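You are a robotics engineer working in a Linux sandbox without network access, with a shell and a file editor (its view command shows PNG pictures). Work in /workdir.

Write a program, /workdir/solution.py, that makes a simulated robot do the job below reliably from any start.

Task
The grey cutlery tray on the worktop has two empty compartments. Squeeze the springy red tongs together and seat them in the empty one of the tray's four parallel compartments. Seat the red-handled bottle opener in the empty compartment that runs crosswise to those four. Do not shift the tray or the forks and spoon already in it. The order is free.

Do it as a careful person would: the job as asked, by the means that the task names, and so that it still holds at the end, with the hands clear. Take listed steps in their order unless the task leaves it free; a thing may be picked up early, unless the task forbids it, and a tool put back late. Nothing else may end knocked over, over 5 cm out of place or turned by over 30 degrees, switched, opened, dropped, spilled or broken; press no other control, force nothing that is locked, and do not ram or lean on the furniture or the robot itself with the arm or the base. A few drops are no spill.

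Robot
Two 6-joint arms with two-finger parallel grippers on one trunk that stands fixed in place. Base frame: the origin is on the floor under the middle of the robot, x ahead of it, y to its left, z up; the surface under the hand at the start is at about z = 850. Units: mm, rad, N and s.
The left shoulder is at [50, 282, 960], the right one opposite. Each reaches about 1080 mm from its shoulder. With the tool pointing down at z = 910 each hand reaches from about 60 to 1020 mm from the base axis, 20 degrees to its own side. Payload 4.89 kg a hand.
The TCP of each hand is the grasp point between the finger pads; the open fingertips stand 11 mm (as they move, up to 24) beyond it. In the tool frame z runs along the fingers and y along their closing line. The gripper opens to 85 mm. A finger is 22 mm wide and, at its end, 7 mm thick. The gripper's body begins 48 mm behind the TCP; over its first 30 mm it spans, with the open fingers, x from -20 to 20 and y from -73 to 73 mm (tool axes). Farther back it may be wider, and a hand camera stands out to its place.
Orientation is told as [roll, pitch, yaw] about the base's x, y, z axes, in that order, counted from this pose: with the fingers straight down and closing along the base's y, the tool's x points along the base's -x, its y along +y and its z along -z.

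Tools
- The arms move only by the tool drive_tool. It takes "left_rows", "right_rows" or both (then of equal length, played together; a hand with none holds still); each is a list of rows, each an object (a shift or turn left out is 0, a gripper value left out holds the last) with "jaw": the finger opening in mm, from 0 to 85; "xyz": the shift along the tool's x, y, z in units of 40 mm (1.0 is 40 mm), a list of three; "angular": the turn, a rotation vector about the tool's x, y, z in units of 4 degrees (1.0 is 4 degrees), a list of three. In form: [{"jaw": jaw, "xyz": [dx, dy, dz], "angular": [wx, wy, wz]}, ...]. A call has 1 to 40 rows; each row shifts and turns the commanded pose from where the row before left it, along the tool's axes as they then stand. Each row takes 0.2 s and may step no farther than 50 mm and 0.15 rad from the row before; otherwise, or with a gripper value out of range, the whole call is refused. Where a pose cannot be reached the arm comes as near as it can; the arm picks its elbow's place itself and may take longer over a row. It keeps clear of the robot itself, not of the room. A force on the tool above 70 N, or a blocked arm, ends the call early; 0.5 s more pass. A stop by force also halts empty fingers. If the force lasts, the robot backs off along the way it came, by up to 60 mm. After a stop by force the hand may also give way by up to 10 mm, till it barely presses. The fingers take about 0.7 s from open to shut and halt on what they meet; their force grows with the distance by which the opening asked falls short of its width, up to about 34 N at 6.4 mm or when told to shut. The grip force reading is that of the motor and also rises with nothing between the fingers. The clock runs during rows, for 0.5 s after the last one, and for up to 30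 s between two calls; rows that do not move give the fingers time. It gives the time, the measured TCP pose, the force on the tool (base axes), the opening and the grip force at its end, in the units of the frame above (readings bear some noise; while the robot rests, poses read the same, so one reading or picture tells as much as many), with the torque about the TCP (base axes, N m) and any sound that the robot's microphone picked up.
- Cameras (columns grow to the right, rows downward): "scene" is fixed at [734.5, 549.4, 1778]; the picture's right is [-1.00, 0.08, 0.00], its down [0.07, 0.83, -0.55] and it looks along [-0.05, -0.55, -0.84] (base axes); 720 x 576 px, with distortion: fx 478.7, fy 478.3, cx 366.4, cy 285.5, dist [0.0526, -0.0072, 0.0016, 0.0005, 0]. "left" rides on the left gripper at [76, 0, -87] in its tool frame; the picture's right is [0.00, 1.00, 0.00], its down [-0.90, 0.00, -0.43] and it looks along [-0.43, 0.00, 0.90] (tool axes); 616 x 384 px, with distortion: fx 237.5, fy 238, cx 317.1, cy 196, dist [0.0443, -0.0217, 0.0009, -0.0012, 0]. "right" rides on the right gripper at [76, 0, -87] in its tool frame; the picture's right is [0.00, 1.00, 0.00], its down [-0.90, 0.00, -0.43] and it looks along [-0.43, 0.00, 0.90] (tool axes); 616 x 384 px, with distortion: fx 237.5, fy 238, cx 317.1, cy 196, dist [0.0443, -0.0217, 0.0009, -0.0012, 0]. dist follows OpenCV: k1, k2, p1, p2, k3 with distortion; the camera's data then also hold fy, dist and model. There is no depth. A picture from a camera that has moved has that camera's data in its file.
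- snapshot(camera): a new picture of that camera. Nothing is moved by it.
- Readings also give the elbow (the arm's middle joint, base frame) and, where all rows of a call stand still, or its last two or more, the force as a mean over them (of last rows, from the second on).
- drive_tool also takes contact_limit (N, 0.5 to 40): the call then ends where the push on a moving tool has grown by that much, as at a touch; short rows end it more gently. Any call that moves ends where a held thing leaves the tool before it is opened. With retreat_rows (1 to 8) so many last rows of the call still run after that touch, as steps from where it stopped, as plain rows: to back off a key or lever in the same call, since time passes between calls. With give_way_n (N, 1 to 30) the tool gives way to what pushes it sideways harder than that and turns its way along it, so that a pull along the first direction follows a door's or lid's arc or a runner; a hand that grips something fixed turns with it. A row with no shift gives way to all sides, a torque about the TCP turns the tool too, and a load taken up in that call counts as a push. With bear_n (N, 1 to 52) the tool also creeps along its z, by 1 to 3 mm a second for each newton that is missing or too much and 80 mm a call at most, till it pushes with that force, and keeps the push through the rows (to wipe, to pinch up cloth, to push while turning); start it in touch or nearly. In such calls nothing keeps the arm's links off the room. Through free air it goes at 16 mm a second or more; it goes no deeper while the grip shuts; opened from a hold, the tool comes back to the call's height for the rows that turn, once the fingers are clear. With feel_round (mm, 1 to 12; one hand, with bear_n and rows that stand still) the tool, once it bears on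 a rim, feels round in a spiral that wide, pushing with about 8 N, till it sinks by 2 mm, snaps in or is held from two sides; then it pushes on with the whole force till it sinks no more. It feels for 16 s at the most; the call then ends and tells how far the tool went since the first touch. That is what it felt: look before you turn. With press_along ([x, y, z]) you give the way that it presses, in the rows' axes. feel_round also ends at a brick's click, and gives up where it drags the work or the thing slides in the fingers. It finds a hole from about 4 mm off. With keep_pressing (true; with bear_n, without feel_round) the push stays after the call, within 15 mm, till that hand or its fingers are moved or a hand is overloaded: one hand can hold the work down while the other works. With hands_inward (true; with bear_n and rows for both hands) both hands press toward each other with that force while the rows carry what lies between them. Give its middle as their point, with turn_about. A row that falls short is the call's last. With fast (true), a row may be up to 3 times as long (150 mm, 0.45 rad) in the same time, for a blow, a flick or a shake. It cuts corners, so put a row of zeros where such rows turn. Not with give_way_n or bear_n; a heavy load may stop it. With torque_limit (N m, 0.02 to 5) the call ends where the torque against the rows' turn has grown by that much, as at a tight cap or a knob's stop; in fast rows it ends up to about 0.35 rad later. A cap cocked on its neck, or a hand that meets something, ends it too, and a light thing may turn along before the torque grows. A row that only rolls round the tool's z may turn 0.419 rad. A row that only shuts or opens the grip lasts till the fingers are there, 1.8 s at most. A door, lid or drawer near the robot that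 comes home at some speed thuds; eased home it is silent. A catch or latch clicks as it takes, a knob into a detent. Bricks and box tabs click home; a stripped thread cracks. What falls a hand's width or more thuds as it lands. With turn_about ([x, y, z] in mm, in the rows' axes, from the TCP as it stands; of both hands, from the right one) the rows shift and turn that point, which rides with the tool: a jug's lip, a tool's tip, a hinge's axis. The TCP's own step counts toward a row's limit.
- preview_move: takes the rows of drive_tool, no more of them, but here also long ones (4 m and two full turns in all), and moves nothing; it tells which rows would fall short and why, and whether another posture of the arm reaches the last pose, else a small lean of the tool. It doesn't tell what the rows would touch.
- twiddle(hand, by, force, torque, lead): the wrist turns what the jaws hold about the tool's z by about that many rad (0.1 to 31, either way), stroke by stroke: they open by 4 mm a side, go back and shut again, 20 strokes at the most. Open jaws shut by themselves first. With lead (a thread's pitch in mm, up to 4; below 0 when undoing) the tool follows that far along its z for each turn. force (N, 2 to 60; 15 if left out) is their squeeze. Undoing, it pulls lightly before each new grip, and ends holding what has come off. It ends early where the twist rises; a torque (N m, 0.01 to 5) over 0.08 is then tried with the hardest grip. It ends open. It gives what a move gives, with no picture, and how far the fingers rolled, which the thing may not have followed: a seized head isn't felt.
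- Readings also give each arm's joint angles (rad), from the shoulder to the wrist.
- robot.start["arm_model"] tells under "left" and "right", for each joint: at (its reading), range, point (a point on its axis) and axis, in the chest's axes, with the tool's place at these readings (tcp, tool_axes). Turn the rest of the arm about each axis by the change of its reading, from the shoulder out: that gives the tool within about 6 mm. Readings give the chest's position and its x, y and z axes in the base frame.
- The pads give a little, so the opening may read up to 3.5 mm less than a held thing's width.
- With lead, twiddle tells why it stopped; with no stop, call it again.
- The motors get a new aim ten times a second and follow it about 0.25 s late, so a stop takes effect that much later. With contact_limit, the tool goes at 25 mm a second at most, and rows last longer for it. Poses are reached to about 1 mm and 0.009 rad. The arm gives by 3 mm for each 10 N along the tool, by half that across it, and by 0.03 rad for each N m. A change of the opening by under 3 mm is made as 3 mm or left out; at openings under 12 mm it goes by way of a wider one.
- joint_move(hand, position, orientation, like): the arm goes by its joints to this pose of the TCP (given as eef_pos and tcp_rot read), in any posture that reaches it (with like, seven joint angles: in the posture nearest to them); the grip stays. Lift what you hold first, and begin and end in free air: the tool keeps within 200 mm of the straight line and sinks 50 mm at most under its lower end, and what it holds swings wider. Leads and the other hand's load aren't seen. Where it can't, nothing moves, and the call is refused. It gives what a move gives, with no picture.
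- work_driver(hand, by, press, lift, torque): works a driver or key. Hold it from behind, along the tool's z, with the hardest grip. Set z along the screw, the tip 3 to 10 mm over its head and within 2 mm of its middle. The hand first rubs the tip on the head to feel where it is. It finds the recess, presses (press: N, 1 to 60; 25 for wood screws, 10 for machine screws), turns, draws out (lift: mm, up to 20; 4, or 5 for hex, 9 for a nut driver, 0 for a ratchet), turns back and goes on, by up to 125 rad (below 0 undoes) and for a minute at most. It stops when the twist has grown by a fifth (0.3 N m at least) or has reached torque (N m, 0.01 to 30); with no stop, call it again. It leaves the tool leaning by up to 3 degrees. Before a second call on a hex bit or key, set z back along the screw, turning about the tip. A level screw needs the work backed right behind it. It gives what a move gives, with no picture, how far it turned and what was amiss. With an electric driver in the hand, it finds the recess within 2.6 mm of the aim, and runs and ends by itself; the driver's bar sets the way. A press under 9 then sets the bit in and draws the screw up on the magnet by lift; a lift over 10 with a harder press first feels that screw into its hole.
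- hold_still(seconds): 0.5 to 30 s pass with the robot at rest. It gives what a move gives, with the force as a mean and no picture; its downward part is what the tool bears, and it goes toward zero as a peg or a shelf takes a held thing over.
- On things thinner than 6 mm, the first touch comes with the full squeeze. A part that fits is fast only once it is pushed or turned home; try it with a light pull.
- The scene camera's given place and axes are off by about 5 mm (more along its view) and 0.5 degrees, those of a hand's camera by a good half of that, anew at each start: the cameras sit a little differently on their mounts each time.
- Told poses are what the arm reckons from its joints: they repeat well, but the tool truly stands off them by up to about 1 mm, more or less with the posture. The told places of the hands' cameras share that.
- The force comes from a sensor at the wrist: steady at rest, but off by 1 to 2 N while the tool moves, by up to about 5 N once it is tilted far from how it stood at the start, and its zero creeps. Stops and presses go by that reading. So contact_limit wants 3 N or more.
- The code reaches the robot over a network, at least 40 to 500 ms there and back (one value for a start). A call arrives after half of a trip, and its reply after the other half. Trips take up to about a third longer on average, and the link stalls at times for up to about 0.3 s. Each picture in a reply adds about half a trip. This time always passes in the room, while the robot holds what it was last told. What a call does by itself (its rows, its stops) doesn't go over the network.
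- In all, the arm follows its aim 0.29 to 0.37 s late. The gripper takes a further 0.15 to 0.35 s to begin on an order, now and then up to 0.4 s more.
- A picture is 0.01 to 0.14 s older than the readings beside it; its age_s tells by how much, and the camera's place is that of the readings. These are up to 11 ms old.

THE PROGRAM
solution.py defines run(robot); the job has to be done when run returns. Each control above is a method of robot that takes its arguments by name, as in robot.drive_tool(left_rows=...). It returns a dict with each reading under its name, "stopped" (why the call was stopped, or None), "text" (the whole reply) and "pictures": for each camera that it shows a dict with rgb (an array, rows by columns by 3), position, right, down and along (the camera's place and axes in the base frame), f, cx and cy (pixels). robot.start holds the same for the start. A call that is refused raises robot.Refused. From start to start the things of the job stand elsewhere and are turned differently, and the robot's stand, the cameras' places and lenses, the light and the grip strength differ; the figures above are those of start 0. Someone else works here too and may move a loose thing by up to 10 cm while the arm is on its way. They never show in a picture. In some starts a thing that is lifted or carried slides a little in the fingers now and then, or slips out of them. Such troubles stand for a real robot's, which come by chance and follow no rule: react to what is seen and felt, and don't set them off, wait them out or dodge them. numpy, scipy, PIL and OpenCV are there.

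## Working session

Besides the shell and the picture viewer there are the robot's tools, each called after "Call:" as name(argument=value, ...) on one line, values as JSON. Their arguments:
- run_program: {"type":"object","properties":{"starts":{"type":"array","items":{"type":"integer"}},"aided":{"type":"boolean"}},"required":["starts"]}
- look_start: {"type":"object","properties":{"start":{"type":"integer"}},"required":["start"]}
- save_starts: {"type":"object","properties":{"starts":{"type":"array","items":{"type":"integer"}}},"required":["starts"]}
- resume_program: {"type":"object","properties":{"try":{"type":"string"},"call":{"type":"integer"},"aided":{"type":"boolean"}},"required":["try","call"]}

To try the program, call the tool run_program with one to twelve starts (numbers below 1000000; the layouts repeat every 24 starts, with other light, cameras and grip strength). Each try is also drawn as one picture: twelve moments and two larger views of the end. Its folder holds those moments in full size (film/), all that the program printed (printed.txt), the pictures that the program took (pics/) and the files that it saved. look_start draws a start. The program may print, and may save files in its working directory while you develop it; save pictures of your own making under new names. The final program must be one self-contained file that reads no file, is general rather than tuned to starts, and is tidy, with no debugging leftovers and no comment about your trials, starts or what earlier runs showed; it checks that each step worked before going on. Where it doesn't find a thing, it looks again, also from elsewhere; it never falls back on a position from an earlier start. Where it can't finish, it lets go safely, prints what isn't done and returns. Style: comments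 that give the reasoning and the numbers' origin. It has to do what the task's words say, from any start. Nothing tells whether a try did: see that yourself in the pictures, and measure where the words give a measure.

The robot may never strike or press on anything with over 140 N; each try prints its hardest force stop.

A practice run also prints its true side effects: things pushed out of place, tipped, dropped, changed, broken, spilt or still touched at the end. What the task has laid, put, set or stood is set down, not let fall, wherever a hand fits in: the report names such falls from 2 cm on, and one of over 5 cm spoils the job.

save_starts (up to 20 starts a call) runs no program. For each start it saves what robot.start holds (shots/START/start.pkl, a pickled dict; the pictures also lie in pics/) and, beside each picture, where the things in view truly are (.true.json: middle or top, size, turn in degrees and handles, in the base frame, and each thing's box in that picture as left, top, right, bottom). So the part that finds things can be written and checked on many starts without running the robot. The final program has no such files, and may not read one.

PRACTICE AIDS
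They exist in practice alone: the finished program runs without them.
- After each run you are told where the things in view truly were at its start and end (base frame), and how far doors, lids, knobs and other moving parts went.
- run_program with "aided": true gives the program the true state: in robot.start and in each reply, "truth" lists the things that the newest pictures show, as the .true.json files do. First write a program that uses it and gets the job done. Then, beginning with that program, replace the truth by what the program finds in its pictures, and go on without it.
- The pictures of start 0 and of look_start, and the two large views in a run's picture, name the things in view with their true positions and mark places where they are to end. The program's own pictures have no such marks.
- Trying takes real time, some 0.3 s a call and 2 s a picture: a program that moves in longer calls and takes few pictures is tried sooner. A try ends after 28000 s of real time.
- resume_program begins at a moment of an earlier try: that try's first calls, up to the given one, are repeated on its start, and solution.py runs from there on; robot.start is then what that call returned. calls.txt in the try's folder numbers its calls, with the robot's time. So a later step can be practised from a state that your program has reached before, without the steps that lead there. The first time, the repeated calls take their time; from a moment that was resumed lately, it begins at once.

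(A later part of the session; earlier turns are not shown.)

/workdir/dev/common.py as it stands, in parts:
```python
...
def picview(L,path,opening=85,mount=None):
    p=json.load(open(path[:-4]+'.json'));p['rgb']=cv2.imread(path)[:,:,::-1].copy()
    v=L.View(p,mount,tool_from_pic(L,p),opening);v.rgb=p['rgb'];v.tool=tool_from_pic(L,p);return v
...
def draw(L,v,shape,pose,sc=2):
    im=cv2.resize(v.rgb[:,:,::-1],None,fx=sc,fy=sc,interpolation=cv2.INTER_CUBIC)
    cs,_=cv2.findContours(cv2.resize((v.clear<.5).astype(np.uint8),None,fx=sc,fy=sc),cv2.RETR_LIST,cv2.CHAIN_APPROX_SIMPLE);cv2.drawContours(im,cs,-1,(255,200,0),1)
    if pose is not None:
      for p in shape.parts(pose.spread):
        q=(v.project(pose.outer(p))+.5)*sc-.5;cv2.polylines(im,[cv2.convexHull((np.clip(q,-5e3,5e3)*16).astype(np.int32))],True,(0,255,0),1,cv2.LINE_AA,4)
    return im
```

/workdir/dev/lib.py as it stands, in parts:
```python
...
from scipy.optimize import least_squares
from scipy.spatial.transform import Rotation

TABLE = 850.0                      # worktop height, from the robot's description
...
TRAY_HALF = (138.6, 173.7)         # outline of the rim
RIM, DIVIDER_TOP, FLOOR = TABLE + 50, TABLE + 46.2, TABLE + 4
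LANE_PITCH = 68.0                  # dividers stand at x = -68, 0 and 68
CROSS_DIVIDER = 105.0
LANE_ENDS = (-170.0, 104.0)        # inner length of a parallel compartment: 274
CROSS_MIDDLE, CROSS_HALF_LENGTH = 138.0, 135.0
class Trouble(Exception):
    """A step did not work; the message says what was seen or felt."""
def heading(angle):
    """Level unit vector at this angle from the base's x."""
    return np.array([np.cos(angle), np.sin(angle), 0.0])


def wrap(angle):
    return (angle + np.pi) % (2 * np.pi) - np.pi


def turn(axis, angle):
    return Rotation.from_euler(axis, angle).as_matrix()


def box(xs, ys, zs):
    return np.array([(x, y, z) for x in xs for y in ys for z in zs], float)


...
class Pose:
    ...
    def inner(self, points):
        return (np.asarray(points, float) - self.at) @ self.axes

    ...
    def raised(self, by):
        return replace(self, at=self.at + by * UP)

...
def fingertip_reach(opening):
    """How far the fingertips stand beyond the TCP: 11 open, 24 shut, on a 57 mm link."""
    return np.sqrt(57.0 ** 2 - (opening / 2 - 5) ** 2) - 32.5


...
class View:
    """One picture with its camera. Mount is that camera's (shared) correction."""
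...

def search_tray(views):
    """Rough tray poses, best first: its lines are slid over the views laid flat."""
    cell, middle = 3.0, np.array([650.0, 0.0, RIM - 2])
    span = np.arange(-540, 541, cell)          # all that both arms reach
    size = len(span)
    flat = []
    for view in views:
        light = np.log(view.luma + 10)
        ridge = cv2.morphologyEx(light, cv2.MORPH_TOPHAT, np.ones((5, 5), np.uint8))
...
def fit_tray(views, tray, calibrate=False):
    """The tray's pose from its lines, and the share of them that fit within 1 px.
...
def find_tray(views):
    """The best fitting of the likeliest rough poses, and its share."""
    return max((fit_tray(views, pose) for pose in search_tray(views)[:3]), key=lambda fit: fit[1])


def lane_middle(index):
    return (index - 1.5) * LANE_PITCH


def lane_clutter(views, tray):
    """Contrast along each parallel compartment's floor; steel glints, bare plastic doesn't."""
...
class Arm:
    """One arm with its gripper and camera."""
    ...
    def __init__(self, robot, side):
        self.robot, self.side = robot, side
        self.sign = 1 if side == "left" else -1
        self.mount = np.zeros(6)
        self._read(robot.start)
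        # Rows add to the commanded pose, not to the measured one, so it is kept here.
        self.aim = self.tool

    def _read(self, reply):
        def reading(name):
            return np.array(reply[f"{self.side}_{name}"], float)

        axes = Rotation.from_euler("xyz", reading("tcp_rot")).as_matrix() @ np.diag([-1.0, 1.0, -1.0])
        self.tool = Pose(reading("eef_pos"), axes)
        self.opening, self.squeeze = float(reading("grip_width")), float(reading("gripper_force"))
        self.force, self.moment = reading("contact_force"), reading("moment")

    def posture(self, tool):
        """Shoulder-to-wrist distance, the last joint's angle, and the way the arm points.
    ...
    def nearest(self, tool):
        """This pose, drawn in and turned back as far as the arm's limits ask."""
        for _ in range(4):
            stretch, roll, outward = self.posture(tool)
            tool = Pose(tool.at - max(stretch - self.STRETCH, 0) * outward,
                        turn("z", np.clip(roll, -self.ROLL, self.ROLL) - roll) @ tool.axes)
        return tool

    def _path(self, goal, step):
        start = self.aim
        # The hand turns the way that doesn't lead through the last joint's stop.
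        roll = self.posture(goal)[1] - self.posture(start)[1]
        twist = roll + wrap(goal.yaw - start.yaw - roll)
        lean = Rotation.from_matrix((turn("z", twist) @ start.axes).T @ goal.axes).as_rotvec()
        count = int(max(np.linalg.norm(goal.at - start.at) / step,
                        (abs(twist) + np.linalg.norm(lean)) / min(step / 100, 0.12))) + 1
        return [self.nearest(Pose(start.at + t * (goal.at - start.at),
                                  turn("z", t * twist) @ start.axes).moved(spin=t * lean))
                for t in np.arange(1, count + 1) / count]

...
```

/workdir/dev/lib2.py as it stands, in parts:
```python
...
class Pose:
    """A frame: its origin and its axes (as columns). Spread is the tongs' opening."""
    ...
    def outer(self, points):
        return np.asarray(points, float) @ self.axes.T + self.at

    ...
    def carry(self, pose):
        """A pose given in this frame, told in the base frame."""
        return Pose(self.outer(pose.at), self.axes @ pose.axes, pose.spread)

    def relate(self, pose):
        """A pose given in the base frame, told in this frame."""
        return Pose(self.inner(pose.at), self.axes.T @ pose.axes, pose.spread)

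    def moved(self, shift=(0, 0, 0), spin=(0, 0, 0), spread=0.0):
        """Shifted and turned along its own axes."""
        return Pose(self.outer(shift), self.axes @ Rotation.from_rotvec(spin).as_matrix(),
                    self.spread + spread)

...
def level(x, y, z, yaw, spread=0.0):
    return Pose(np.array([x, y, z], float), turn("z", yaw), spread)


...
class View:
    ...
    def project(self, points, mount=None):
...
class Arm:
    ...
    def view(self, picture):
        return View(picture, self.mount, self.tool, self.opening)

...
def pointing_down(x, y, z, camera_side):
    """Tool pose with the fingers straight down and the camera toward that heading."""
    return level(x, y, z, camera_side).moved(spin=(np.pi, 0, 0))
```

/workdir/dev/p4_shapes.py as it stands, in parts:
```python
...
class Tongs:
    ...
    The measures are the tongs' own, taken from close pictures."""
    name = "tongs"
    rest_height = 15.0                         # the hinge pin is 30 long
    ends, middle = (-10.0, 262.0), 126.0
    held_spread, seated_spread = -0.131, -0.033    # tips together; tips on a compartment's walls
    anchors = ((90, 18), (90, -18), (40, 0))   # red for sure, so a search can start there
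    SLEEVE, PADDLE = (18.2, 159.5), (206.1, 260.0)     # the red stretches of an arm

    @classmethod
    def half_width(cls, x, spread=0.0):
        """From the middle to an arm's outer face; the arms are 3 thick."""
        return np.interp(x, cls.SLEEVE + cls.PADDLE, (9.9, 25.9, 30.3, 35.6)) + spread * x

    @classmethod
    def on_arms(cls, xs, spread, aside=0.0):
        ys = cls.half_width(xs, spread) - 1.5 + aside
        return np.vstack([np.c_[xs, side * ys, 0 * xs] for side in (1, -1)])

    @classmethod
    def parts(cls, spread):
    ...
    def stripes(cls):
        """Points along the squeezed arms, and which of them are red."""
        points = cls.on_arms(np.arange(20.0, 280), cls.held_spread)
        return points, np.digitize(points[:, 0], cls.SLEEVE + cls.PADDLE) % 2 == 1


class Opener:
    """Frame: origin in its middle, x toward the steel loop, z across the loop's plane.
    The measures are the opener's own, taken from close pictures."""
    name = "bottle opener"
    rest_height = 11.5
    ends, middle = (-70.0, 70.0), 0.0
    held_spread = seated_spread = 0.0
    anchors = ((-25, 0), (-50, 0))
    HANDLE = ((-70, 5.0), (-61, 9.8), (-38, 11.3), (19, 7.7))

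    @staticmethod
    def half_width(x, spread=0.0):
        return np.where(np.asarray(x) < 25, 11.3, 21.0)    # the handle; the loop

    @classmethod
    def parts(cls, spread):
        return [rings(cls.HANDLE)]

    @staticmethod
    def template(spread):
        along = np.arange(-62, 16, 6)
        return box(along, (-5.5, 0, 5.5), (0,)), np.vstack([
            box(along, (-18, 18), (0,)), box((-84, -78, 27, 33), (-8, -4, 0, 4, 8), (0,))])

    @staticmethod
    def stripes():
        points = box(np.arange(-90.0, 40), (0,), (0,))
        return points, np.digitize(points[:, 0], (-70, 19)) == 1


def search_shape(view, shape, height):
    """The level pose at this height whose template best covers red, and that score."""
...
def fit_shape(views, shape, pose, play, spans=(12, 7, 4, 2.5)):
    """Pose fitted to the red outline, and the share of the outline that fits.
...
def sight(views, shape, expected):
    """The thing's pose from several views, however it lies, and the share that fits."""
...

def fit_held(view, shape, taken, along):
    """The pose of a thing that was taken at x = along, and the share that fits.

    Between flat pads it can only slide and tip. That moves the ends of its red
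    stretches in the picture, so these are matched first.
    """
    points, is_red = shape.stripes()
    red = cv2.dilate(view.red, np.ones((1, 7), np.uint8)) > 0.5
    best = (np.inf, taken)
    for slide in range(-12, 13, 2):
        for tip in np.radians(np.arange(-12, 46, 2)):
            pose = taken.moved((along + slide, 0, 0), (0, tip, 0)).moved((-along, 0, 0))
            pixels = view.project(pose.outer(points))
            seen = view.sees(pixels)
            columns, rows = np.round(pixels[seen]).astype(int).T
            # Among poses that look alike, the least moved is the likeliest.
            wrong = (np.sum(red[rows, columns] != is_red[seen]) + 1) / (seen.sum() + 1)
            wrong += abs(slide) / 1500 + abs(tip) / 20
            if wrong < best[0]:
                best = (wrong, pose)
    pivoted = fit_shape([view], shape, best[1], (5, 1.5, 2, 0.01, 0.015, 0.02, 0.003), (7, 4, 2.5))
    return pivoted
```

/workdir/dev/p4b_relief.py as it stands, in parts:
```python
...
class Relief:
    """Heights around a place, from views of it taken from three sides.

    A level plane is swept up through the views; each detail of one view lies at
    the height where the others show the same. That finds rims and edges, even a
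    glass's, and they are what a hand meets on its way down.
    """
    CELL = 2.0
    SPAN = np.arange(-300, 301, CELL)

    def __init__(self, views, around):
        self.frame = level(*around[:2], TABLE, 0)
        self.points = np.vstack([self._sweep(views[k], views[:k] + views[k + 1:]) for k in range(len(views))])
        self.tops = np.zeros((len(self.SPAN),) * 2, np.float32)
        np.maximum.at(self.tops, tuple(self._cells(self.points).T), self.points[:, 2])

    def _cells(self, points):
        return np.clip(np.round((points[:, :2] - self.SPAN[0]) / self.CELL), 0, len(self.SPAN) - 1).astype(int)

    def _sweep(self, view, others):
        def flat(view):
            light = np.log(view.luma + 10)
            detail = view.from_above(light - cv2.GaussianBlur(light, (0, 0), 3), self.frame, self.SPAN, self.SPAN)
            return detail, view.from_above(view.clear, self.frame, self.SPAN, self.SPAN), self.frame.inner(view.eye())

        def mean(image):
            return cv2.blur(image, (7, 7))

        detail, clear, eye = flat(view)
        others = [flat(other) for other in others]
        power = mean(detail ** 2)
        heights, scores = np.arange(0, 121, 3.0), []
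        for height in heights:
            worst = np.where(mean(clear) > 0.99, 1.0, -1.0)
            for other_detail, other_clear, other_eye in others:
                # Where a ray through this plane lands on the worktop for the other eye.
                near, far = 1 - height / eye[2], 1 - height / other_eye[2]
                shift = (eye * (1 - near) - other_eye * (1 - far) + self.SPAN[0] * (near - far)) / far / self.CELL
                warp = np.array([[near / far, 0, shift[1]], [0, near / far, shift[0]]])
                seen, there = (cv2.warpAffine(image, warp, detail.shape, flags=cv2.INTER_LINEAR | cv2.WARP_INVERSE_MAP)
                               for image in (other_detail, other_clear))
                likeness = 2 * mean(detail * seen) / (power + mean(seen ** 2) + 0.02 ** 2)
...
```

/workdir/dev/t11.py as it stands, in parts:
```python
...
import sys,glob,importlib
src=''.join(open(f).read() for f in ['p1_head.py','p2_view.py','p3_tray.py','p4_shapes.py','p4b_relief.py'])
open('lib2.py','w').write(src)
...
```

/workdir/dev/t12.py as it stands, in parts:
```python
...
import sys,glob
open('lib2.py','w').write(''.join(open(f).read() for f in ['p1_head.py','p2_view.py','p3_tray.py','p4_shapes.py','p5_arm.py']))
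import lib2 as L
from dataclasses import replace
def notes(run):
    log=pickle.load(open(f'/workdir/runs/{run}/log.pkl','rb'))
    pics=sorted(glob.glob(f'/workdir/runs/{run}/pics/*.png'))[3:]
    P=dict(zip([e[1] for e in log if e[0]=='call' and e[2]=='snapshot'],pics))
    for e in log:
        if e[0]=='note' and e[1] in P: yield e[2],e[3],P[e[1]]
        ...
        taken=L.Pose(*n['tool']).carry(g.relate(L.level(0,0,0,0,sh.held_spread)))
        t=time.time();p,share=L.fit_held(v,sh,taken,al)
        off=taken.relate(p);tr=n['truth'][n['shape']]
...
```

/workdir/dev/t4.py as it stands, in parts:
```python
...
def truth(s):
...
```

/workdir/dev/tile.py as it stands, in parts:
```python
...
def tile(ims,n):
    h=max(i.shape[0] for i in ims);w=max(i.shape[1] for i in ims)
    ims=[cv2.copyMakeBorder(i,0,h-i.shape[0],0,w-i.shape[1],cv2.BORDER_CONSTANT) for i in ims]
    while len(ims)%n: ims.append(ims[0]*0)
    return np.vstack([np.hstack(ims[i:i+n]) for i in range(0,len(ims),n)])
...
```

```bash
cd /workdir/dev; python3 - <<'E'
from t4 import *
o=[]
for s in range(24):
    T=truth(s);tr=T['tray'];tx=T['tumbler']['centre'][0]
    o.append([max(T[k]['centre'][0],tr[0]-130)-tx for k in('tongs','bottle opener')])
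print(np.array(o).T.round())
E
cat > t13.py <<'E'
from t12 import *
ims=[]
for run in ['013_start11','013_start7']:
    for tag,n,path in notes(run):
        if tag!='held' or n['shape']!='tongs':continue
        sh,al,dep,pitch=(L.Tongs,98,18,.3)
        v=picview(L,path,n['opening'],n['mount'])
        g=L.pointing_down(al,0,0,0).moved(spin=(0,pitch,0)).moved((0,0,-dep))
        taken=L.Pose(*n['tool']).carry(g.relate(L.level(0,0,0,0,sh.held_spread)))
        p,share=L.fit_held(v,sh,taken,al)
        a=draw(L,v,sh,p,2)[:,580:690];r=cv2.resize((v.red*255).astype(np.uint8),None,fx=2,fy=2)[:,580:690]
        ims.append(np.hstack([a,np.dstack([r]*3)]))
cv2.imwrite('m0.png',tile(ims,8))
E
python3 t13.py
```

```text
[[-122.  -17. -135. -190. -199. -170. -135. -147. -120. -135. -135. -109.
  -214. -201. -135. -121. -100. -135. -135. -120. -202. -149. -109. -179.]
 [-122. -168. -135. -249. -126. -167. -135. -147. -120. -135. -135. -141.
  -195. -141. -135. -135. -135. -135. -135. -120.  -90. -246. -117. -259.]]
```

View /workdir/dev/m0.png

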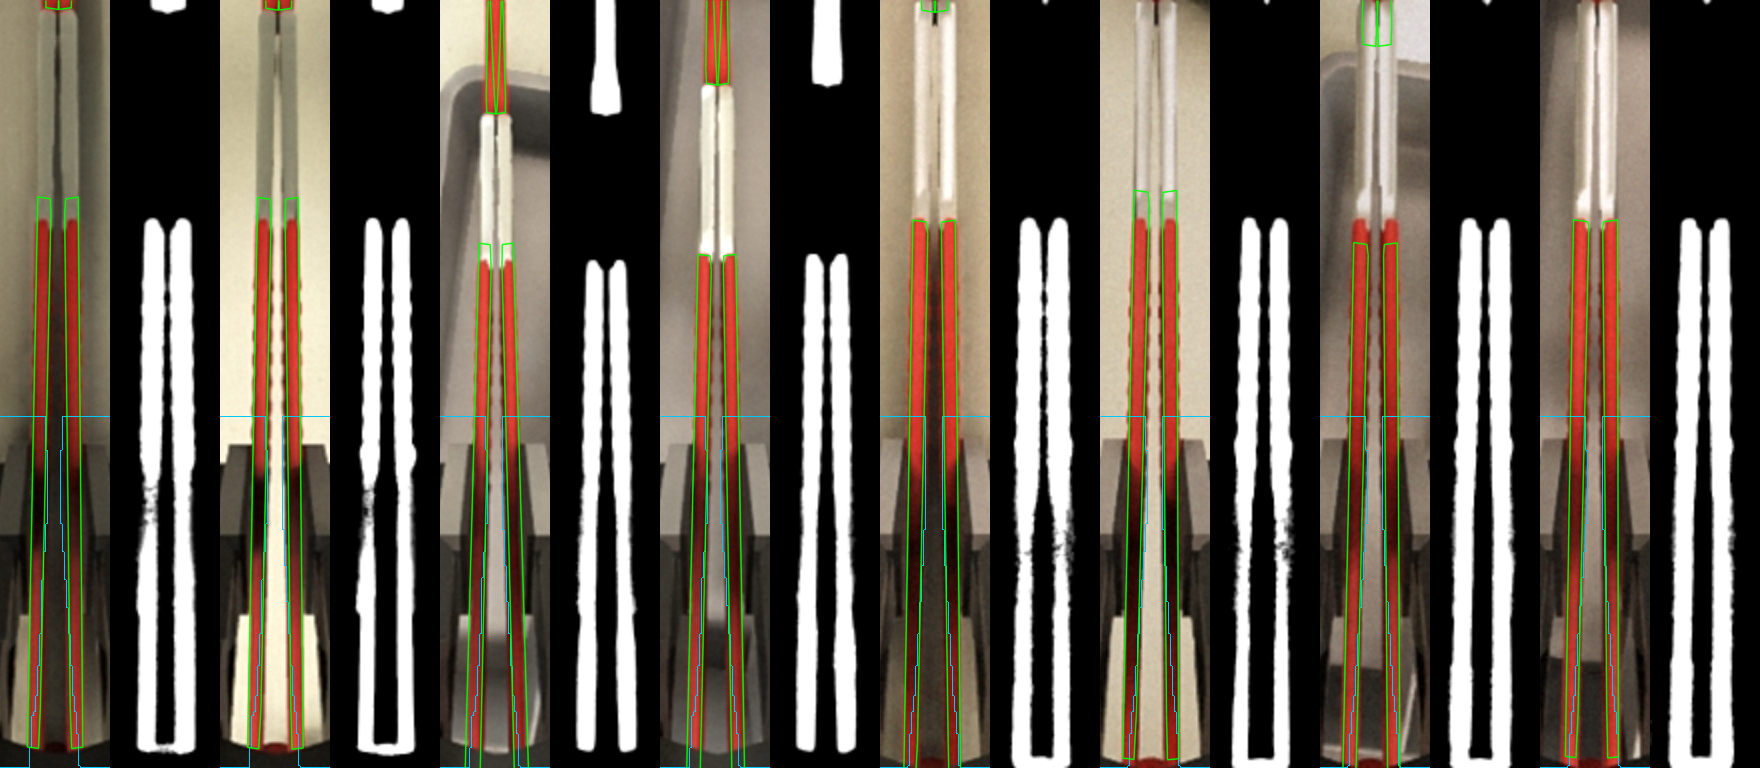

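```bash
cd /workdir/dev; python3 - <<'E'
import re
s=open('p4_shapes.py').read()
a=s.index('def fit_held')
s=s[:a]+'''def fit_held(view, shape, taken, along):
    """How far a thing taken at x = along has slid and tipped, and the share that fits.

    Between flat pads it can do nothing else. Either way it stays in the middle
    columns of the picture, and only the rows where red begins and ends change.
    """
    middle = int(view.project(taken.outer((along, 0, 0)))[0])
    seen = view.clear[:, middle - 8:middle + 9].min(axis=1)
    red = view.red[:, middle - 14:middle + 15].max(axis=1) * seen
    # Summed between two rows, this counts the red rows less those that aren't.
    tally = np.r_[0, np.cumsum(2 * red - seen)]
    slides, tips = np.meshgrid(np.arange(-15, 15.1, 0.25), np.radians(np.arange(-15, 50, 0.5)))
    parts = shape.parts(taken.spread)
    score = np.zeros(slides.shape)
    for part in parts[:2]:                     # of the tongs, one arm tells all
        x, y, z = part[:, 0] + slides[..., None] - along, part[:, 1] + 0 * slides[..., None], part[:, 2]
        cos, sin = np.cos(tips)[..., None], np.sin(tips)[..., None]
        rows = view.project(taken.outer(np.stack([along + x * cos + z * sin, y, z * cos - x * sin], axis=-1)))[..., 1]
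        first, last = (np.interp(row + 0.5, np.arange(len(tally)), tally) for row in (rows.min(-1), rows.max(-1)))
        score += last - first
    # Among poses that look alike, the least moved is the likeliest.
    best = np.argmax(score - (slides / 8) ** 2 - (tips / 0.15) ** 2)
    return slides.flat[best], tips.flat[best], score.flat[best] / max(red.sum(), 40)


'''
s=re.sub(r'\n    @classmethod\n    def stripes.*?== 1\n','',s,count=1,flags=re.S)
s=re.sub(r'\n    @staticmethod\n    def stripes.*?== 1\n','',s,count=1,flags=re.S)
open('p4_shapes.py','w').write(s)
t=open('t12.py').read()
a=t.index('        t=time.time();p,share')
t=t[:a]+'''        t=time.time();slide,tip,share=L.fit_held(v,sh,taken,al);tr=n['truth'][n['shape']]
        old=taken.relate(L.Pose(*n['pose'])).at[0]
        print(run,path[-13:],f"share {share:.2f} slide {slide:.1f} old {old:.1f} droop {np.degrees(tip):.1f} true {tr['tilt']} {time.time()-t:.2f}s")
'''
open('t12.py','w').write(t)
E
grep -n stripes p4_shapes.py; python3 t12.py 013_start11 013_start5 013_start7 013_start4 013_start6 013_start9
```

```text
013_start11 028_right.png share 0.97 slide 2.2 old 1.3 droop -1.5 true 0 0.07s
013_start11 031_right.png share 0.97 slide 1.8 old 1.1 droop -1.5 true 0 0.05s
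013_start11 038_right.png share 0.95 slide -5.2 old 0.2 droop 13.5 true 13 0.05s
013_start11 041_right.png share 0.95 slide -5.0 old -4.4 droop 7.5 true 7 0.05s
013_start5 034_right.png share 0.85 slide 0.8 old -0.1 droop -1.0 true 0 0.05s
013_start5 036_right.png share 0.85 slide 1.2 old 0.7 droop -1.5 true 0 0.05s
013_start5 045_right.png share 0.79 slide 0.8 old -4.8 droop 19.0 true 23 0.05s
013_start5 048_right.png share 0.78 slide 1.2 old 1.1 droop 3.0 true 6 0.05s
013_start7 027_right.png share 0.99 slide -1.2 old -1.9 droop -1.5 true 0 0.05s
013_start7 029_right.png share 0.99 slide -1.2 old -1.6 droop -1.5 true 0 0.05s
013_start7 035_right.png share 0.99 slide -0.5 old -1.2 droop -1.0 true 0 0.05s
013_start7 037_right.png share 0.99 slide -0.8 old -0.9 droop -1.5 true 0 0.05s
013_start7 /076_left.png share 0.98 slide 0.0 old -1.4 droop -2.5 true 1 0.12s
013_start7 /078_left.png share 0.99 slide 0.5 old -1.0 droop -1.5 true 1 0.06s
013_start7 /083_left.png share 0.99 slide 0.0 old -1.1 droop -2.5 true 1 0.07s
013_start7 /085_left.png share 0.99 slide -0.2 old -0.8 droop -3.0 true 1 0.06s
013_start4 027_right.png share 1.00 slide 0.8 old 0.1 droop -0.5 true 0 0.05s
013_start4 030_right.png share 0.99 slide 1.0 old 0.2 droop -0.5 true 0 0.05s
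013_start4 035_right.png share 0.99 slide 0.8 old -0.5 droop 0.0 true 0 0.05s
013_start4 037_right.png share 0.99 slide 0.2 old -0.7 droop 0.0 true 0 0.05s
013_start4 /077_left.png share 0.99 slide -0.2 old -1.5 droop -3.0 true 1 0.06s
013_start4 /079_left.png share 0.99 slide 0.0 old -1.4 droop -2.5 true 1 0.12s
013_start4 /085_left.png share 0.98 slide -1.0 old -2.2 droop -3.5 true 1 0.06s
013_start4 /087_left.png share 0.99 slide -0.8 old -1.8 droop -4.0 true 1 0.06s
013_start6 028_right.png share 0.92 slide 1.8 old 0.9 droop -1.5 true 0 0.05s
013_start6 031_right.png share 0.92 slide 1.5 old 1.2 droop -1.5 true 0 0.05s
013_start6 036_right.png share 0.90 slide 1.2 old 0.7 droop -7.0 true 0 0.04s
013_start6 038_right.png share 0.92 slide 1.0 old 0.4 droop -1.5 true 0 0.05s
013_start9 028_right.png share 0.95 slide 0.5 old -0.4 droop -8.0 true 0 0.04s
013_start9 031_right.png share 0.95 slide -0.2 old -0.7 droop -8.0 true 0 0.04s
013_start9 036_right.png share 0.95 slide 2.2 old 1.5 droop -7.5 true 0 0.04s
013_start9 039_right.png share 0.95 slide 2.0 old 1.4 droop -7.5 true 0 0.04s
013_start9 /080_left.png share 0.99 slide -1.0 old -3.3 droop -4.0 true 0 0.06s
013_start9 /082_left.png share 0.99 slide -0.8 old -2.1 droop -4.5 true 0 0.06s
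013_start9 /087_left.png share 0.99 slide -1.5 old -2.7 droop -3.5 true 0 0.06s
013_start9 /090_left.png share 0.99 slide -1.2 old -2.5 droop -4.0 true 0 0.06s
```

```bash
cd /workdir/dev; python3 - <<'E'
s=open('p4_shapes.py').read()
s=s.replace("""    seen = view.clear[:, middle - 8:middle + 9].min(axis=1)
""","""    seen = np.cumprod(view.clear[:, middle - 8:middle + 9].min(axis=1))    # down to the fingers
""")
open('p4_shapes.py','w').write(s)

s=open('p4b_relief.py').read()
a=s.index('    CELL = 2.0');b=s.index('    def _sweep')
s=s[:a]+'''    CELL = 2.0
    SPAN = np.arange(-260, 261, CELL)

    def __init__(self, views, shape, pose, tray):
        self.frame = level(*pose.outer((shape.middle, 0, 0))[:2], TABLE, 0)
        points = np.vstack([self._sweep(view, [other for other in views if other is not view]) for view in views])
        points = self.frame.outer(points[points[:, 2] > 15])       # shadows and stains lie lower
        x, y, z = pose.inner(points).T
        own = (np.abs(y) < shape.half_width(x) + 10) & (z < 25) & (np.abs(x - shape.middle) < np.ptp(shape.ends) / 2 + 25)
        # The tray is known better than it is seen from here.
        over_tray = (np.abs(tray.inner(points)[:, :2]) < np.add(TRAY_HALF, 8)).all(axis=1)
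        points = points[~own & ~over_tray]
        # A rim gives a row of points, a chance likeness only a few.
        neighbours = KDTree(points).query_ball_point(points, 8, return_length=True)
        self.points = np.vstack([points[neighbours >= 8], tray.outer(tray_walls())])

    def room(self, tool, opening):
        """The least gap that the gripper leaves, coming down along its fingers to this pose."""
        x, y, z = tool.inner(self.points).T
        back = fingertip_reach(opening) - z                        # from the fingertips
        # A finger is 7 thick at its end and 13 at the pad's root; the knuckles add 19,
        # and the body's measures are from the robot's description.
        half_y = np.interp(back, (0, 35, 46, 70, 100), (*(opening / 2 + np.array([7, 13, 32, 34])), 73))
        half_x = np.interp(back, (35, 50, 85, 95), (11, 20, 20, 38))
        return np.max([np.abs(x) - half_x, np.abs(y) - half_y, -back], axis=0).min()

'''+s[b:]+'\n\n'
open('p4b_relief.py','w').write(s)

s=open('p1_head.py').read()
s=s.replace("from scipy.spatial.transform","from scipy.spatial import KDTree\nfrom scipy.spatial.transform")
open('p1_head.py','w').write(s)

s=open('p3_tray.py').read()
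s=s.replace('''def search_tray(views):''','''def tray_walls():
    """Points along the tops of the dividers and of the rim, which is 9 wide."""
    def dots(half):
        return np.linspace(-half, half, 120)

    walls = [box(np.arange(-1, 2) * LANE_PITCH, np.linspace(*LANE_ENDS, 100), (DIVIDER_TOP,)),
             box(dots(TRAY_HALF[0]), (CROSS_DIVIDER,), (DIVIDER_TOP,))]
    for w, h in np.add(TRAY_HALF, [[-3], [6]]):
        walls += [box((-w, w), dots(h), (RIM,)), box(dots(w), (-h, h), (RIM,))]
    return np.vstack(walls)


def search_tray(views):''')
open('p3_tray.py','w').write(s)

s=open('p5_arm.py').read()
a=s.index('    def _path')
s=s[:a]+'''    def brought_to(self, tool, x, y, z):
        """This pose at another place, with the last joint rolled just as far."""
        roll = self.posture(tool)[1]
        tool = replace(tool, at=np.array([x, y, z]))
        for _ in range(3):
            tool = replace(tool, axes=turn("z", wrap(roll - self.posture(tool)[1])) @ tool.axes)
        return tool

    def _path(self, start, goal, step):
        # The hand turns the way that doesn't lead through the last joint's stop.
        roll = self.posture(goal)[1] - self.posture(start)[1]
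        twist = roll + wrap(goal.yaw - start.yaw - roll)
        lean = Rotation.from_matrix((turn("z", twist) @ start.axes).T @ goal.axes).as_rotvec()
        count = int(max(np.linalg.norm(goal.at - start.at) / step,
                        (abs(twist) + np.linalg.norm(lean)) / min(step / 100, 0.12))) + 1
        return [self.nearest(Pose(start.at + t * (goal.at - start.at),
                                  turn("z", t * twist) @ start.axes).moved(spin=t * lean))
                for t in np.arange(1, count + 1) / count]

    def _drive(self, rows, **options):
        try:
            reply = self.robot.drive_tool(**{f"{self.side}_rows": rows}, **options)
        except self.robot.Refused as refusal:
            raise Trouble(f"the {self.side} arm refused a move: {refusal}") from refusal
        self._read(reply)
        return reply["stopped"]

    def feel(self, *goals, step, limit=None):
        """Go straight from goal to goal, step mm a row; tell why it stopped early, if it did."""
        path = [self.aim]
        for goal in goals:
            path += self._path(path[-1], self.nearest(goal), step)
        steps = [a.relate(b) for a, b in zip(path, path[1:])]
        rows = [{"xyz": (s.at / 40).tolist(),
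                 "angular": (Rotation.from_matrix(s.axes).as_rotvec(degrees=True) / 4).tolist()}
                for s in steps] + [self.STILL] * 2      # time to settle for a picture
        options = {"contact_limit": limit} if limit else {}
        stopped = None
        while rows and not stopped:
            stopped, rows = self._drive(rows[:40], **options), rows[40:]
            self.aim = self.tool
        if not stopped and np.linalg.norm(self.tool.at - path[-1].at) > 6:
            stopped = "it fell short"
        if not stopped:
            self.aim = path[-1]
        return stopped

    def move(self, *goals, step=36):
        """Go through free air."""
        stopped = self.feel(*goals, step=step)
        if stopped:
            raise Trouble(f"the {self.side} arm was stopped: {stopped}")

    def rise(self, height):
        if self.aim.at[2] < height - 1:
            self.move(self.aim.raised(height - self.aim.at[2]))

    def set_jaw(self, opening):
        if opening != self.jaw:
            self.jaw = opening
            self._drive([{"jaw": float(opening)}] + [self.STILL] * 3)

    @property
    def holding(self):
        """Told to shut, yet held apart; the squeezed tongs are 10 wide at least."""
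        return self.jaw == 0 and self.opening > 5

    def view(self, picture):
        return View(picture, self.mount, self.tool, self.opening)

    def look(self):
        return self.view(self.robot.snapshot(camera=self.side)["pictures"][self.side])


def pointing_down(x, y, z, camera_side):
    """Tool pose with the fingers straight down and the camera toward that heading."""
    return level(x, y, z, camera_side).moved(spin=(np.pi, 0, 0))


'''
s=s.replace("""        self.aim = self.tool

    def _read""","""        self.aim = self.tool
        self.jaw = None

    def _read""")
s=s.replace("""        self.opening, self.squeeze = float(reading("grip_width")), float(reading("gripper_force"))
        self.force, self.moment = reading("contact_force"), reading("moment")
""","""        self.opening = float(reading("grip_width"))
""")
open('p5_arm.py','w').write(s)
E
cat > p6_job.py <<'E'
# ---------------------------------------------------------------- grips and seats

class Grip:
    """A way to take a thing: the pads meet its axis at x = along.

    Pitch leans the hand away from its camera, roll leans it across the thing.
    A thing that isn't held fit for the tray is first moved to where it can be.
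    """

    def __init__(self, shape, along, camera_side, pitch, roll, fit_for_tray):
        self.along, self.fit_for_tray = along, fit_for_tray
        self.cost = abs(pitch) + 2 * abs(roll) + 0.02 * camera_side + 6 * (not fit_for_tray)
        # A pad is 22 wide; 7 of air are left on either side.
        self.opening = round(2 * float(shape.half_width(along + 11))) + 14
        # Shut fingertips stand 24 beyond the TCP. They end just past the thing's axis,
        # which keeps them off the worktop and their thick roots above the tray's walls.
        back = (0, 0, -shape.rest_height / 2 - 10.6 - 10 * abs(roll))
        upright = pointing_down(along, 0, 0, camera_side).moved(spin=(0, pitch, 0))
        self.tool = replace(upright, axes=turn("x", roll) @ upright.axes).moved(back)
        # The tongs line up with the pads as these shut, and the opener's handle is round.
        self.held = upright.moved(back).relate(level(0, 0, 0, 0, shape.held_spread))


def grips(shape):
    rolls = (0, 0.15, -0.15, 0.3, -0.3)
    if shape is Opener:
        return [Grip(shape, along, side, pitch, roll, True)
                for along in (-20, -40, 0) for side in (0, np.pi) for pitch in (0, 0.15, 0.3) for roll in rolls]
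    # At 98 the seated tongs are 33 wide, and the walls let the fingers open to 38. It is as
    # near to their balance as that allows. Pitched, the camera sees as far as the paddles.
    return [Grip(shape, along, side, pitch, roll, (along, side, pitch) == (98, 0, 0.3))
            for along in (98, 115, 80, 132, 65, 150, 50) for side in (0, np.pi) for pitch in (0, 0.3) for roll in rolls]


def seats(shape, lane):
    """(cost, pose on the way in, seated pose) in the tray's frame."""
    height = FLOOR + shape.rest_height
    if shape is Opener:
        # Off the middle, or with the hand leaning, an arm may reach where else it can't.
        poses = [(abs(x) / 300 + 5 * abs(roll), level(x, CROSS_MIDDLE, height, yaw).moved(spin=(roll, 0, 0)))
                 for yaw in (0, np.pi) for x in (0, 30, -30, 54, -54) for roll in (0, 0.08, -0.08)]
        return [(cost, pose, pose) for cost, pose in poses]
    # The tongs are 272 long and the compartment 274. Slanted by 8 degrees they are
    # 3 shorter, and still 7 clear of the walls.
    middles = [level(lane_middle(lane), np.mean(LANE_ENDS), height, yaw, shape.seated_spread)
               for yaw in (np.pi / 2, -np.pi / 2)]
    return [(0.0, *(middle.moved(spin=(0, 0, angle)).moved((-shape.middle, 0, 0)) for angle in (slant, 0)))
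            for middle in middles for slant in np.radians((8, -8))]


def tool_for(place, held):
    """Where the tool is when what it holds lies at this place."""
    return place.carry(held.relate(level(0, 0, 0, 0)))


@dataclass(frozen=True)
class Plan:
    arm: Arm
    grip: Grip
    entry: Pose = None                         # without these the thing is only moved
    seat: Pose = None


# ---------------------------------------------------------------- the job

LOOKOUT = TABLE + 270              # the camera sees the whole tray; the fingers clear the toaster
CARRY = TABLE + 170                # what is held hangs 40 above the glass and the mugs
OVER_RIM = RIM - FLOOR + 10        # above its seat, where a thing is still clear of the tray
ATTEMPTS = 8


class Job:
    def __init__(self, robot):
        self.arms = [Arm(robot, side) for side in ("right", "left")]
        self.arm = self.arms[0]                # the one at work
        pictures = robot.start["pictures"]
        self.first_views = [arm.view(pictures[arm.side]) for arm in self.arms] + [View(pictures["scene"])]
        self.tray = find_tray(self.first_views)[0]
        self.lane = None                       # the empty parallel compartment
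        self.surveyed = set()                  # arms whose camera is corrected on the tray
        self.last_seen = {}
        self.home = {}                         # where a thing first lay: there is room for it
        self.blocked = []                      # tool poses that the hand could not get down to

    # ---- looking

    def park(self, arm):
        arm.rise(CARRY)
        arm.move(pointing_down(480, arm.sign * 470, LOOKOUT, np.pi))

    def use(self, arm):
        """Give this arm the room."""
        for other in self.arms:
            if other is not arm and not np.allclose(other.aim.at[:2], (480, other.sign * 470), atol=5):
                self.park(other)
        self.arm = arm
        if arm not in self.surveyed:
            self.survey()

    def orbit(self, place):
        """Three views of a place, the camera swinging round it on the wrist."""
        arm = self.arm
        arm.rise(LOOKOUT - 40)
        arm.set_jaw(85)
        outward = arm.posture(pointing_down(*place[:2], LOOKOUT, 0))[2]
        swings = np.array([-1.5, 0, 1.5]) * np.copysign(1, -arm.posture(arm.aim)[1])
        views = []
        for swing in swings:
            arm.move(pointing_down(*place[:2], LOOKOUT, np.arctan2(-outward[1], -outward[0]) + swing))
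            views.append(arm.look())
        return views

    def survey(self):
        """Find the tray and its empty compartment, and correct the camera on it."""
        for place in (self.tray.at, None, (600, 0), None, (600, 250), None, (600, -250), None):
            views = self.orbit(self.tray.at if place is None else place)
            self.tray = find_tray(views)[0]
            if np.linalg.norm(self.tray.at[:2] - self.arm.aim.at[:2]) > 120:
                continue                       # at the pictures' edge, if that is the tray
            self.tray, share = fit_tray(views, self.tray, calibrate=True)
            clutter = lane_clutter(views, self.tray)
            if share > 0.6 and self.lane is None and (clutter < 0.06).any():
                self.lane = int(np.nanargmin(clutter))
            if share > 0.6 and self.lane is not None:
                self.surveyed.add(self.arm)
                return
            self.arm.mount[:] = 0
        raise Trouble("found no tray with an empty compartment")

    def likely_places(self, shape):
        if shape in self.last_seen:
            yield self.last_seen[shape].outer((shape.middle, 0, 0))
        finds = [search_shape(view, shape, TABLE + shape.rest_height) for view in self.first_views]
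        pose, score = max(finds, key=lambda find: find[1])
        if score > 0.3:
            yield pose.outer((shape.middle, 0, 0))
        for aside in (0, -300, 300, -550, 550):
            yield self.tray.at + (-120, aside, 0)

    def inspect(self, shape, place):
        def effort(arm):
            return arm.posture(pointing_down(*place[:2], LOOKOUT, 0))[0] - 120 * (arm is self.arm)

        self.use(min(self.arms, key=effort))
        views = self.orbit(place)
        return views, *sight(views, shape, self.last_seen.get(shape))

    def find(self, shape):
        """The thing's pose, and the views that have it in their middle."""
        for place in self.likely_places(shape):
            views, pose, share = self.inspect(shape, place)
            if share > 0.4:
                middle = pose.outer((shape.middle, 0, 0))
                if share < 0.6 or np.linalg.norm(middle[:2] - place[:2]) > 45:
                    views, pose, share = self.inspect(shape, middle)
            if share > 0.6:
                self.last_seen[shape] = pose
                return pose, views
        return None, []

    def is_seated(self, shape, pose):
        ends = np.array(shape.ends)
        corners = np.vstack([np.c_[ends, side * shape.half_width(ends, pose.spread), 0 * ends] for side in (-1, 1)])
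        x, y, z = self.tray.inner(pose.outer(corners)).T
        if shape is Tongs:
            across, along, half_length = x - lane_middle(self.lane), y - np.mean(LANE_ENDS), np.ptp(LANE_ENDS) / 2
        else:
            across, along, half_length = y - CROSS_MIDDLE, x, CROSS_HALF_LENGTH
        # The slack is for the pictures; an end that rests on a wall lies 42 higher.
        return (np.abs(across).max() < LANE_PITCH / 2 + 8 and np.abs(along).max() < half_length + 8
                and z.max() < FLOOR + shape.rest_height + 16)

    # ---- choosing

    def best_seat(self, arm, shape, held, roll):
        """Cost, entry and seat for a thing held so, the last joint being rolled so now."""
        options = [(8.0, None, None)]
        for cost, entry, seat in seats(shape, self.lane):
            stretches, rolls, _ = zip(*(arm.posture(tool_for(self.tray.carry(pose), held).raised(OVER_RIM))
                                        for pose in (entry, seat)))
            if max(stretches) < arm.STRETCH - 3 and np.abs(rolls).max() < arm.ROLL - 0.03 and np.ptp(rolls) < 1:
                options.append((cost + max(max(stretches) - 760, 0) / 300 + abs(rolls[0] - roll) / 30, entry, seat))
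        return min(options, key=lambda option: option[0])

    def plan(self, shape, pose, views):
        """The arm, grip and seat that leave most room, or None if there is no grip."""
        relief = Relief(views, shape, pose, self.tray)
        options = []
        for grip in grips(shape):
            tool = pose.carry(grip.tool)
            room = relief.room(tool, grip.opening)
            if room < -2 or tool.axes[2, 2] > -0.75:           # the hand stays within 40 degrees of upright
                continue
            cost = grip.cost + max(10 - room, 0) ** 2 / 12
            cost += sum(8 * np.exp(-np.linalg.norm(tool.outer((0, 0, -60)) - other.outer((0, 0, -60))) / 25)
                        for other in self.blocked)
            for arm in self.arms:
                stretch, roll, _ = arm.posture(tool.raised(40))
                if stretch < arm.STRETCH:
                    seat_cost, *way = self.best_seat(arm, shape, grip.held, roll) if grip.fit_for_tray else (0,)
                    strain = 3 * max(abs(roll) - arm.ROLL, 0) + max(-arm.sign * tool.at[1], 0) / 400
                    options.append((cost + seat_cost + strain, Plan(arm, grip, *way)))
        return min(options, key=lambda option: option[0], default=(0, None))[1]

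    # ---- handling

    def confirm(self, shape, pose):
        """The thing's pose from near by; someone may have moved it meanwhile."""
        seen, share = fit_shape([self.arm.look()], shape, pose, (5, 5, 0, 0, 0, 0.05, 0))
        if share < 0.5 or np.abs(seen.outer(box(shape.ends, (0,), (0,))) - pose.outer(box(shape.ends, (0,), (0,)))).max() > 10:
            raise Trouble(f"the {shape.name} no longer lay where seen")
        return seen

    def pick(self, shape, pose, grip):
        arm = self.arm
        # From 100 back the fingertips are still above the glass and the mugs.
        ready = pose.carry(grip.tool).moved((0, 0, -100))
        arm.set_jaw(grip.opening)
        arm.move(ready.raised(LOOKOUT - 30 - ready.at[2]), ready)
        pose = self.confirm(shape, pose)
        tool = pose.carry(grip.tool)
        try:
            arm.feel(tool.moved((0, 0, -90)), tool, step=4, limit=5)
            self.confirm(shape, pose)
            if np.linalg.norm(arm.tool.at - tool.at) > 5:
                self.blocked.append(tool)
                raise Trouble(f"something was in the way to the {shape.name}")
            arm.set_jaw(0)
            if not arm.holding or arm.opening > 28:            # the opener's handle is 23 thick
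                self.blocked.append(tool)
                raise Trouble(f"the fingers did not shut on the {shape.name}")
        except Trouble:
            arm.set_jaw(grip.opening)
            arm.move(ready, step=10)
            raise

    def check_hold(self, shape, grip, view):
        """The thing in the tool's frame as a floor will level it, and how far it sags till then."""
        slide, tip, share = fit_held(view, shape, self.arm.tool.carry(grip.held), grip.along)
        if not self.arm.holding or share < 0.5:
            raise Trouble(f"lost hold of the {shape.name}")
        return grip.held.moved((slide, 0, 0)), max((end - grip.along) * np.sin(tip) for end in shape.ends)

    def carry(self, shape, grip, place):
        """Bring the thing above a place."""
        arm = self.arm
        goal = tool_for(place, grip.held)
        # Toaster and kettle stand at the back, so it is turned and carried along the front.
        front = self.tray.at[0] - 90
        arm.rise(CARRY)
        height, aside = CARRY + self.check_hold(shape, grip, arm.look())[1], arm.aim.at[1]
        arm.move(arm.brought_to(arm.aim, front, aside, height), arm.brought_to(goal, front, aside, height))
        height = CARRY + self.check_hold(shape, grip, arm.look())[1]
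        arm.move(arm.brought_to(goal, front, aside, height), arm.brought_to(goal, front, goal.at[1], height),
                 goal.raised(height - goal.at[2]))

    def lower_into_tray(self, shape, plan):
        """Feel the way down to the compartment's floor; tell how the thing is held."""
        arm = self.arm
        # The round tips find their way in, while the hinge catches: so aim toward the tips.
        for shift in (0.5, 2.5, -1.5, 4.5):
            entry = self.tray.carry(plan.entry).moved((shift, 0, 0))
            held, sag = self.check_hold(shape, plan.grip, arm.look())
            arm.move(tool_for(entry, held).raised(OVER_RIM + 15 + sag), step=20)
            held, sag = self.check_hold(shape, plan.grip, arm.look())
            down = tool_for(entry, held)
            # The floor levels a sagging thing with under 3 N.
            arm.feel(down.raised(OVER_RIM + 10 + sag), down.raised(OVER_RIM), down.raised(-4), step=2.5, limit=6)
            if not arm.holding:
                raise Trouble(f"lost hold of the {shape.name}")
            # Caught on a wall with either end, the hand stops at least 15 too high.
            if arm.tool.at[2] < down.at[2] + 12:
                return held
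            arm.move(down.raised(OVER_RIM + 40), step=10)
        raise Trouble(f"the {shape.name} kept catching on the tray")

    def put_in_tray(self, shape, plan):
        arm = self.arm
        # 40 farther on, the camera also sees the tray's far rim.
        self.carry(shape, plan.grip, self.tray.carry(plan.entry).moved((40 * (shape is Tongs), 0, 0)))
        # Seen from the very posture that sets it in, the arm's own error drops out.
        tray, share = fit_tray([arm.look()], self.tray)
        if share < 0.5:
            self.surveyed.clear()
            raise Trouble("the tray was no longer where seen")
        self.tray = tray
        held = self.lower_into_tray(shape, plan)
        seat = self.tray.carry(plan.seat)
        down = tool_for(seat, held)
        clear = max(arm.tool.at[2] - down.at[2], 0) + 4
        if shape is Tongs:
            arm.move(arm.aim.raised(down.at[2] + clear - arm.aim.at[2]), down.raised(clear), step=2.5)
            arm.feel(down.raised(-4), step=1, limit=3)
        self.last_seen[shape] = seat
        arm.set_jaw(36 if shape is Tongs else 29)
        # The tongs' arms follow the pads until the walls hold them, and may still rub.
        # Toward the hinge they are narrower, so the fingers leave that way.
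        away = replace(arm.aim, at=arm.aim.at - 25 * (shape is Tongs) * seat.axes[:, 0]).raised(4)
        arm.move(away, away.raised(50), step=5)

    def lay_down(self, shape, grip):
        """Put what is held back on the worktop, or failing that on what lies below."""
        arm, home = self.arm, self.home[shape]
        ways = [home, home.moved((2 * shape.middle, 0, 0), (0, 0, np.pi))]
        place = min(ways, key=lambda way: max(arm.posture(tool_for(way, grip.held))[0] - 700, 0)
                    + 100 * (way is not home) + 500 * (abs(arm.posture(tool_for(way, grip.held))[1]) > arm.ROLL))
        down = tool_for(place, grip.held)
        arm.rise(CARRY)
        if arm.holding:
            arm.feel(down.raised(arm.aim.at[2] - down.at[2]), step=30)
        if arm.holding:
            arm.feel(arm.aim.raised(down.at[2] - 4 - arm.aim.at[2]), step=4, limit=7)
        arm.set_jaw(grip.opening)

    def seat(self, shape):
        """Work on a thing until it is seen seated; tell whether it is."""
        set_down = False
        for attempt in range(ATTEMPTS + 1):
            plan = None
            try:
                pose, views = self.find(shape)
                if pose is None:
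                    print(f"The {shape.name} could not be found.")
                    return False
                self.home.setdefault(shape, level(*pose.at[:2], TABLE + shape.rest_height, pose.yaw))
                seated = self.is_seated(shape, pose)
                # What has fallen into its place is taken again and set down, if the fingers fit in.
                if not (seated and set_down) and attempt < ATTEMPTS:
                    plan = self.plan(shape, pose, views)
                if plan is None:
                    return seated
                self.use(plan.arm)
                set_down = False
                self.pick(shape, pose, plan.grip)
                if plan.seat:
                    self.put_in_tray(shape, plan)
                    set_down = True
                else:
                    self.lay_down(shape, plan.grip)
            except Trouble as trouble:
                print(f"Trying again: {trouble}.")
                if self.arm.holding:
                    with suppress(Trouble):
                        self.lay_down(shape, plan.grip)
            if plan and not set_down and self.arm.jaw != 85:
                self.last_seen[shape] = tool_place(self.arm, plan)
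        return False


def tool_place(arm, plan):
    return arm.tool.carry(plan.grip.held)


def run(robot):
    job = Job(robot)
    undone = [shape.name for shape in (Tongs, Opener) if not job.seat(shape)]
    for arm in job.arms:
        with suppress(Trouble):
            job.park(arm)
    print("Not seated: " + ", ".join(undone) if undone else "The tongs and the bottle opener are seated.")
E
sed -i 's/^from dataclasses/from contextlib import suppress\nfrom dataclasses/' p1_head.py
cat > p9_dev.py <<'E'


# ---- development only
import pickle
LOG, TRUTH = [], {"n": 0, "t": 0}
_run = run


class Spy:
    def __init__(s, robot):
        s.r, s.start, s.t, s.n, s.Refused = robot, robot.start, 0, 0, robot.Refused
        s.take(robot.start)

    def take(s, d):
        for t in d.get("truth", []) or []:
            if "centre" in t:
                TRUTH[t["name"]] = t
        s.t = d.get("t", s.t)
        TRUTH["t"], TRUTH["n"] = s.t, s.n
        if "left_eef_pos" in d:
            TRUTH["d"] = {x: y for x, y in d.items() if x != "pictures"}

    def __getattr__(s, k):
        def call(**a):
            d = getattr(s.r, k)(**a)
            s.n += 1
            s.take(d)
            LOG.append(("call", s.n, k, {x: y for x, y in d.items() if x != "pictures"}))
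            return d
        return call


def fmt(v):
    if isinstance(v, Pose):
        return fmt(v.at) + fmt(np.degrees(Rotation.from_matrix(v.axes).as_euler("xyz"))) + (f"s{v.spread:.3f}" if v.spread else "")
    if isinstance(v, np.ndarray):
        return "[" + " ".join(f"{x:.1f}" if abs(v).max() > .5 or not v.any() else f"{x:.3f}" for x in v) + "]"
    if isinstance(v, (tuple, list)):
        return " ".join(fmt(x) for x in v)
    return f"{v:.2f}" if isinstance(v, (float, np.floating)) else str(v)[:70]


def tr(shape):
    t = TRUTH.get(shape.name)
    return f"T{t['centre']} {t['yaw']} {t.get('tilt')}" if t else ""


def note(tag, *a, **k):
    LOG.append(("note", TRUTH["n"], tag, dict(k, truth=dict(TRUTH))))
    open("notes.txt", "a").write(f"{TRUTH['n']} t{TRUTH['t']:.0f} {tag} {fmt(a)}\n")


def after(owner, name, show):
    old = owner[name] if isinstance(owner, dict) else getattr(owner, name)

    def new(*a, **k):
        try:
            r = old(*a, **k)
        except Trouble as e:
            if not getattr(e, "told", 0):
                note("TROUBLE", name, str(e))
                e.told = 1
            raise
        show(r, *a, **k)
        return r
    owner.__setitem__(name, new) if isinstance(owner, dict) else setattr(owner, name, new)


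def P(p):
    return p and (p.at, p.axes, p.spread)


def rd(arm, k):
    return np.array(TRUTH["d"][arm.side + "_" + k])


G = globals()
after(G, "sight", lambda r, v, sh, e: note("sight", sh.name[:3], r, tr(sh), shape=sh.name, pose=P(r[0]), mount=v[0].mount.copy()))
after(G, "fit_held", lambda r, v, sh, t, al: note("held", r[0], np.degrees(r[1]), r[2], tr(sh), shape=sh.name, taken=P(t), r=r))
after(Job, "survey", lambda r, j: note("survey", j.arm.side, j.tray.at[:2], np.degrees(j.tray.yaw), j.lane, j.arm.mount[:3], np.degrees(j.arm.mount[3:]), tray=P(j.tray)))
after(Job, "confirm", lambda r, j, sh, p: note("confirm", p.relate(r).at[:2], np.degrees(p.relate(r).yaw)))
after(Job, "is_seated", lambda r, j, sh, p: r and note("seated", j.tray.relate(p)))
after(Job, "plan", lambda r, j, sh, p, v: r and note("plan", r.arm.side, r.grip.along, r.grip.tool, r.grip.opening, "room", Relief(v, sh, p, j.tray).room(p.carry(r.grip.tool), r.grip.opening), r.seat))
after(Job, "lower_into_tray", lambda r, j, sh, pl: note("lowered", "dz", j.arm.tool.at[2] - tool_for(j.tray.carry(pl.entry), r).at[2], j.tray.at[:2], np.degrees(j.tray.yaw), tray=P(j.tray)))
for _n in ("pick", "lay_down", "put_in_tray", "check_hold"):
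    after(Job, _n, lambda r, *a, _n=_n: _n == "lay_down" and note(_n))
after(Arm, "set_jaw", lambda r, a, o: o < 40 and note("jaw", o, a.opening, float(rd(a, "gripper_force")), rd(a, "contact_force")))
after(Arm, "feel", lambda r, a, *g, step, limit=None: r and note("stop", limit, a.tool.at, r[:40], rd(a, "contact_force")))


def run(robot):
    try:
        _run(Spy(robot))
    finally:
        pickle.dump(LOG, open("log.pkl", "wb"))
E
cat > build.sh <<'E'
cd /workdir/dev
cat p1_head.py p2_view.py p3_tray.py p4_shapes.py p4b_relief.py p5_arm.py p6_job.py > final.py
cat final.py p9_dev.py > lib.py
if [ "$1" = final ]; then cp final.py ../solution.py; else cp lib.py ../solution.py; fi
E
sh build.sh; python3 -c "import lib"; python3 t12.py 013_start6 013_start9 013_start5 | grep right
```

```text
013_start6 028_right.png share 0.99 slide 1.8 old 0.9 droop -1.5 true 0 0.09s
013_start6 031_right.png share 0.99 slide 1.8 old 1.2 droop -1.0 true 0 0.06s
013_start6 036_right.png share 0.99 slide 1.5 old 0.7 droop -1.0 true 0 0.06s
013_start6 038_right.png share 0.99 slide 1.2 old 0.4 droop -1.0 true 0 0.05s
013_start9 028_right.png share 0.99 slide 0.5 old -0.4 droop -1.5 true 0 0.05s
013_start9 031_right.png share 0.99 slide 0.0 old -0.7 droop -1.5 true 0 0.06s
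013_start9 036_right.png share 0.99 slide 2.2 old 1.5 droop -1.5 true 0 0.05s
013_start9 039_right.png share 1.00 slide 2.2 old 1.4 droop -1.5 true 0 0.10s
013_start5 034_right.png share 0.99 slide 0.8 old -0.1 droop -1.0 true 0 0.07s
013_start5 036_right.png share 0.99 slide 1.2 old 0.7 droop -1.0 true 0 0.06s
013_start5 045_right.png share 0.99 slide 0.8 old -4.8 droop 19.0 true 23 0.06s
013_start5 048_right.png share 0.99 slide 1.2 old 1.1 droop 3.5 true 6 0.06s
```

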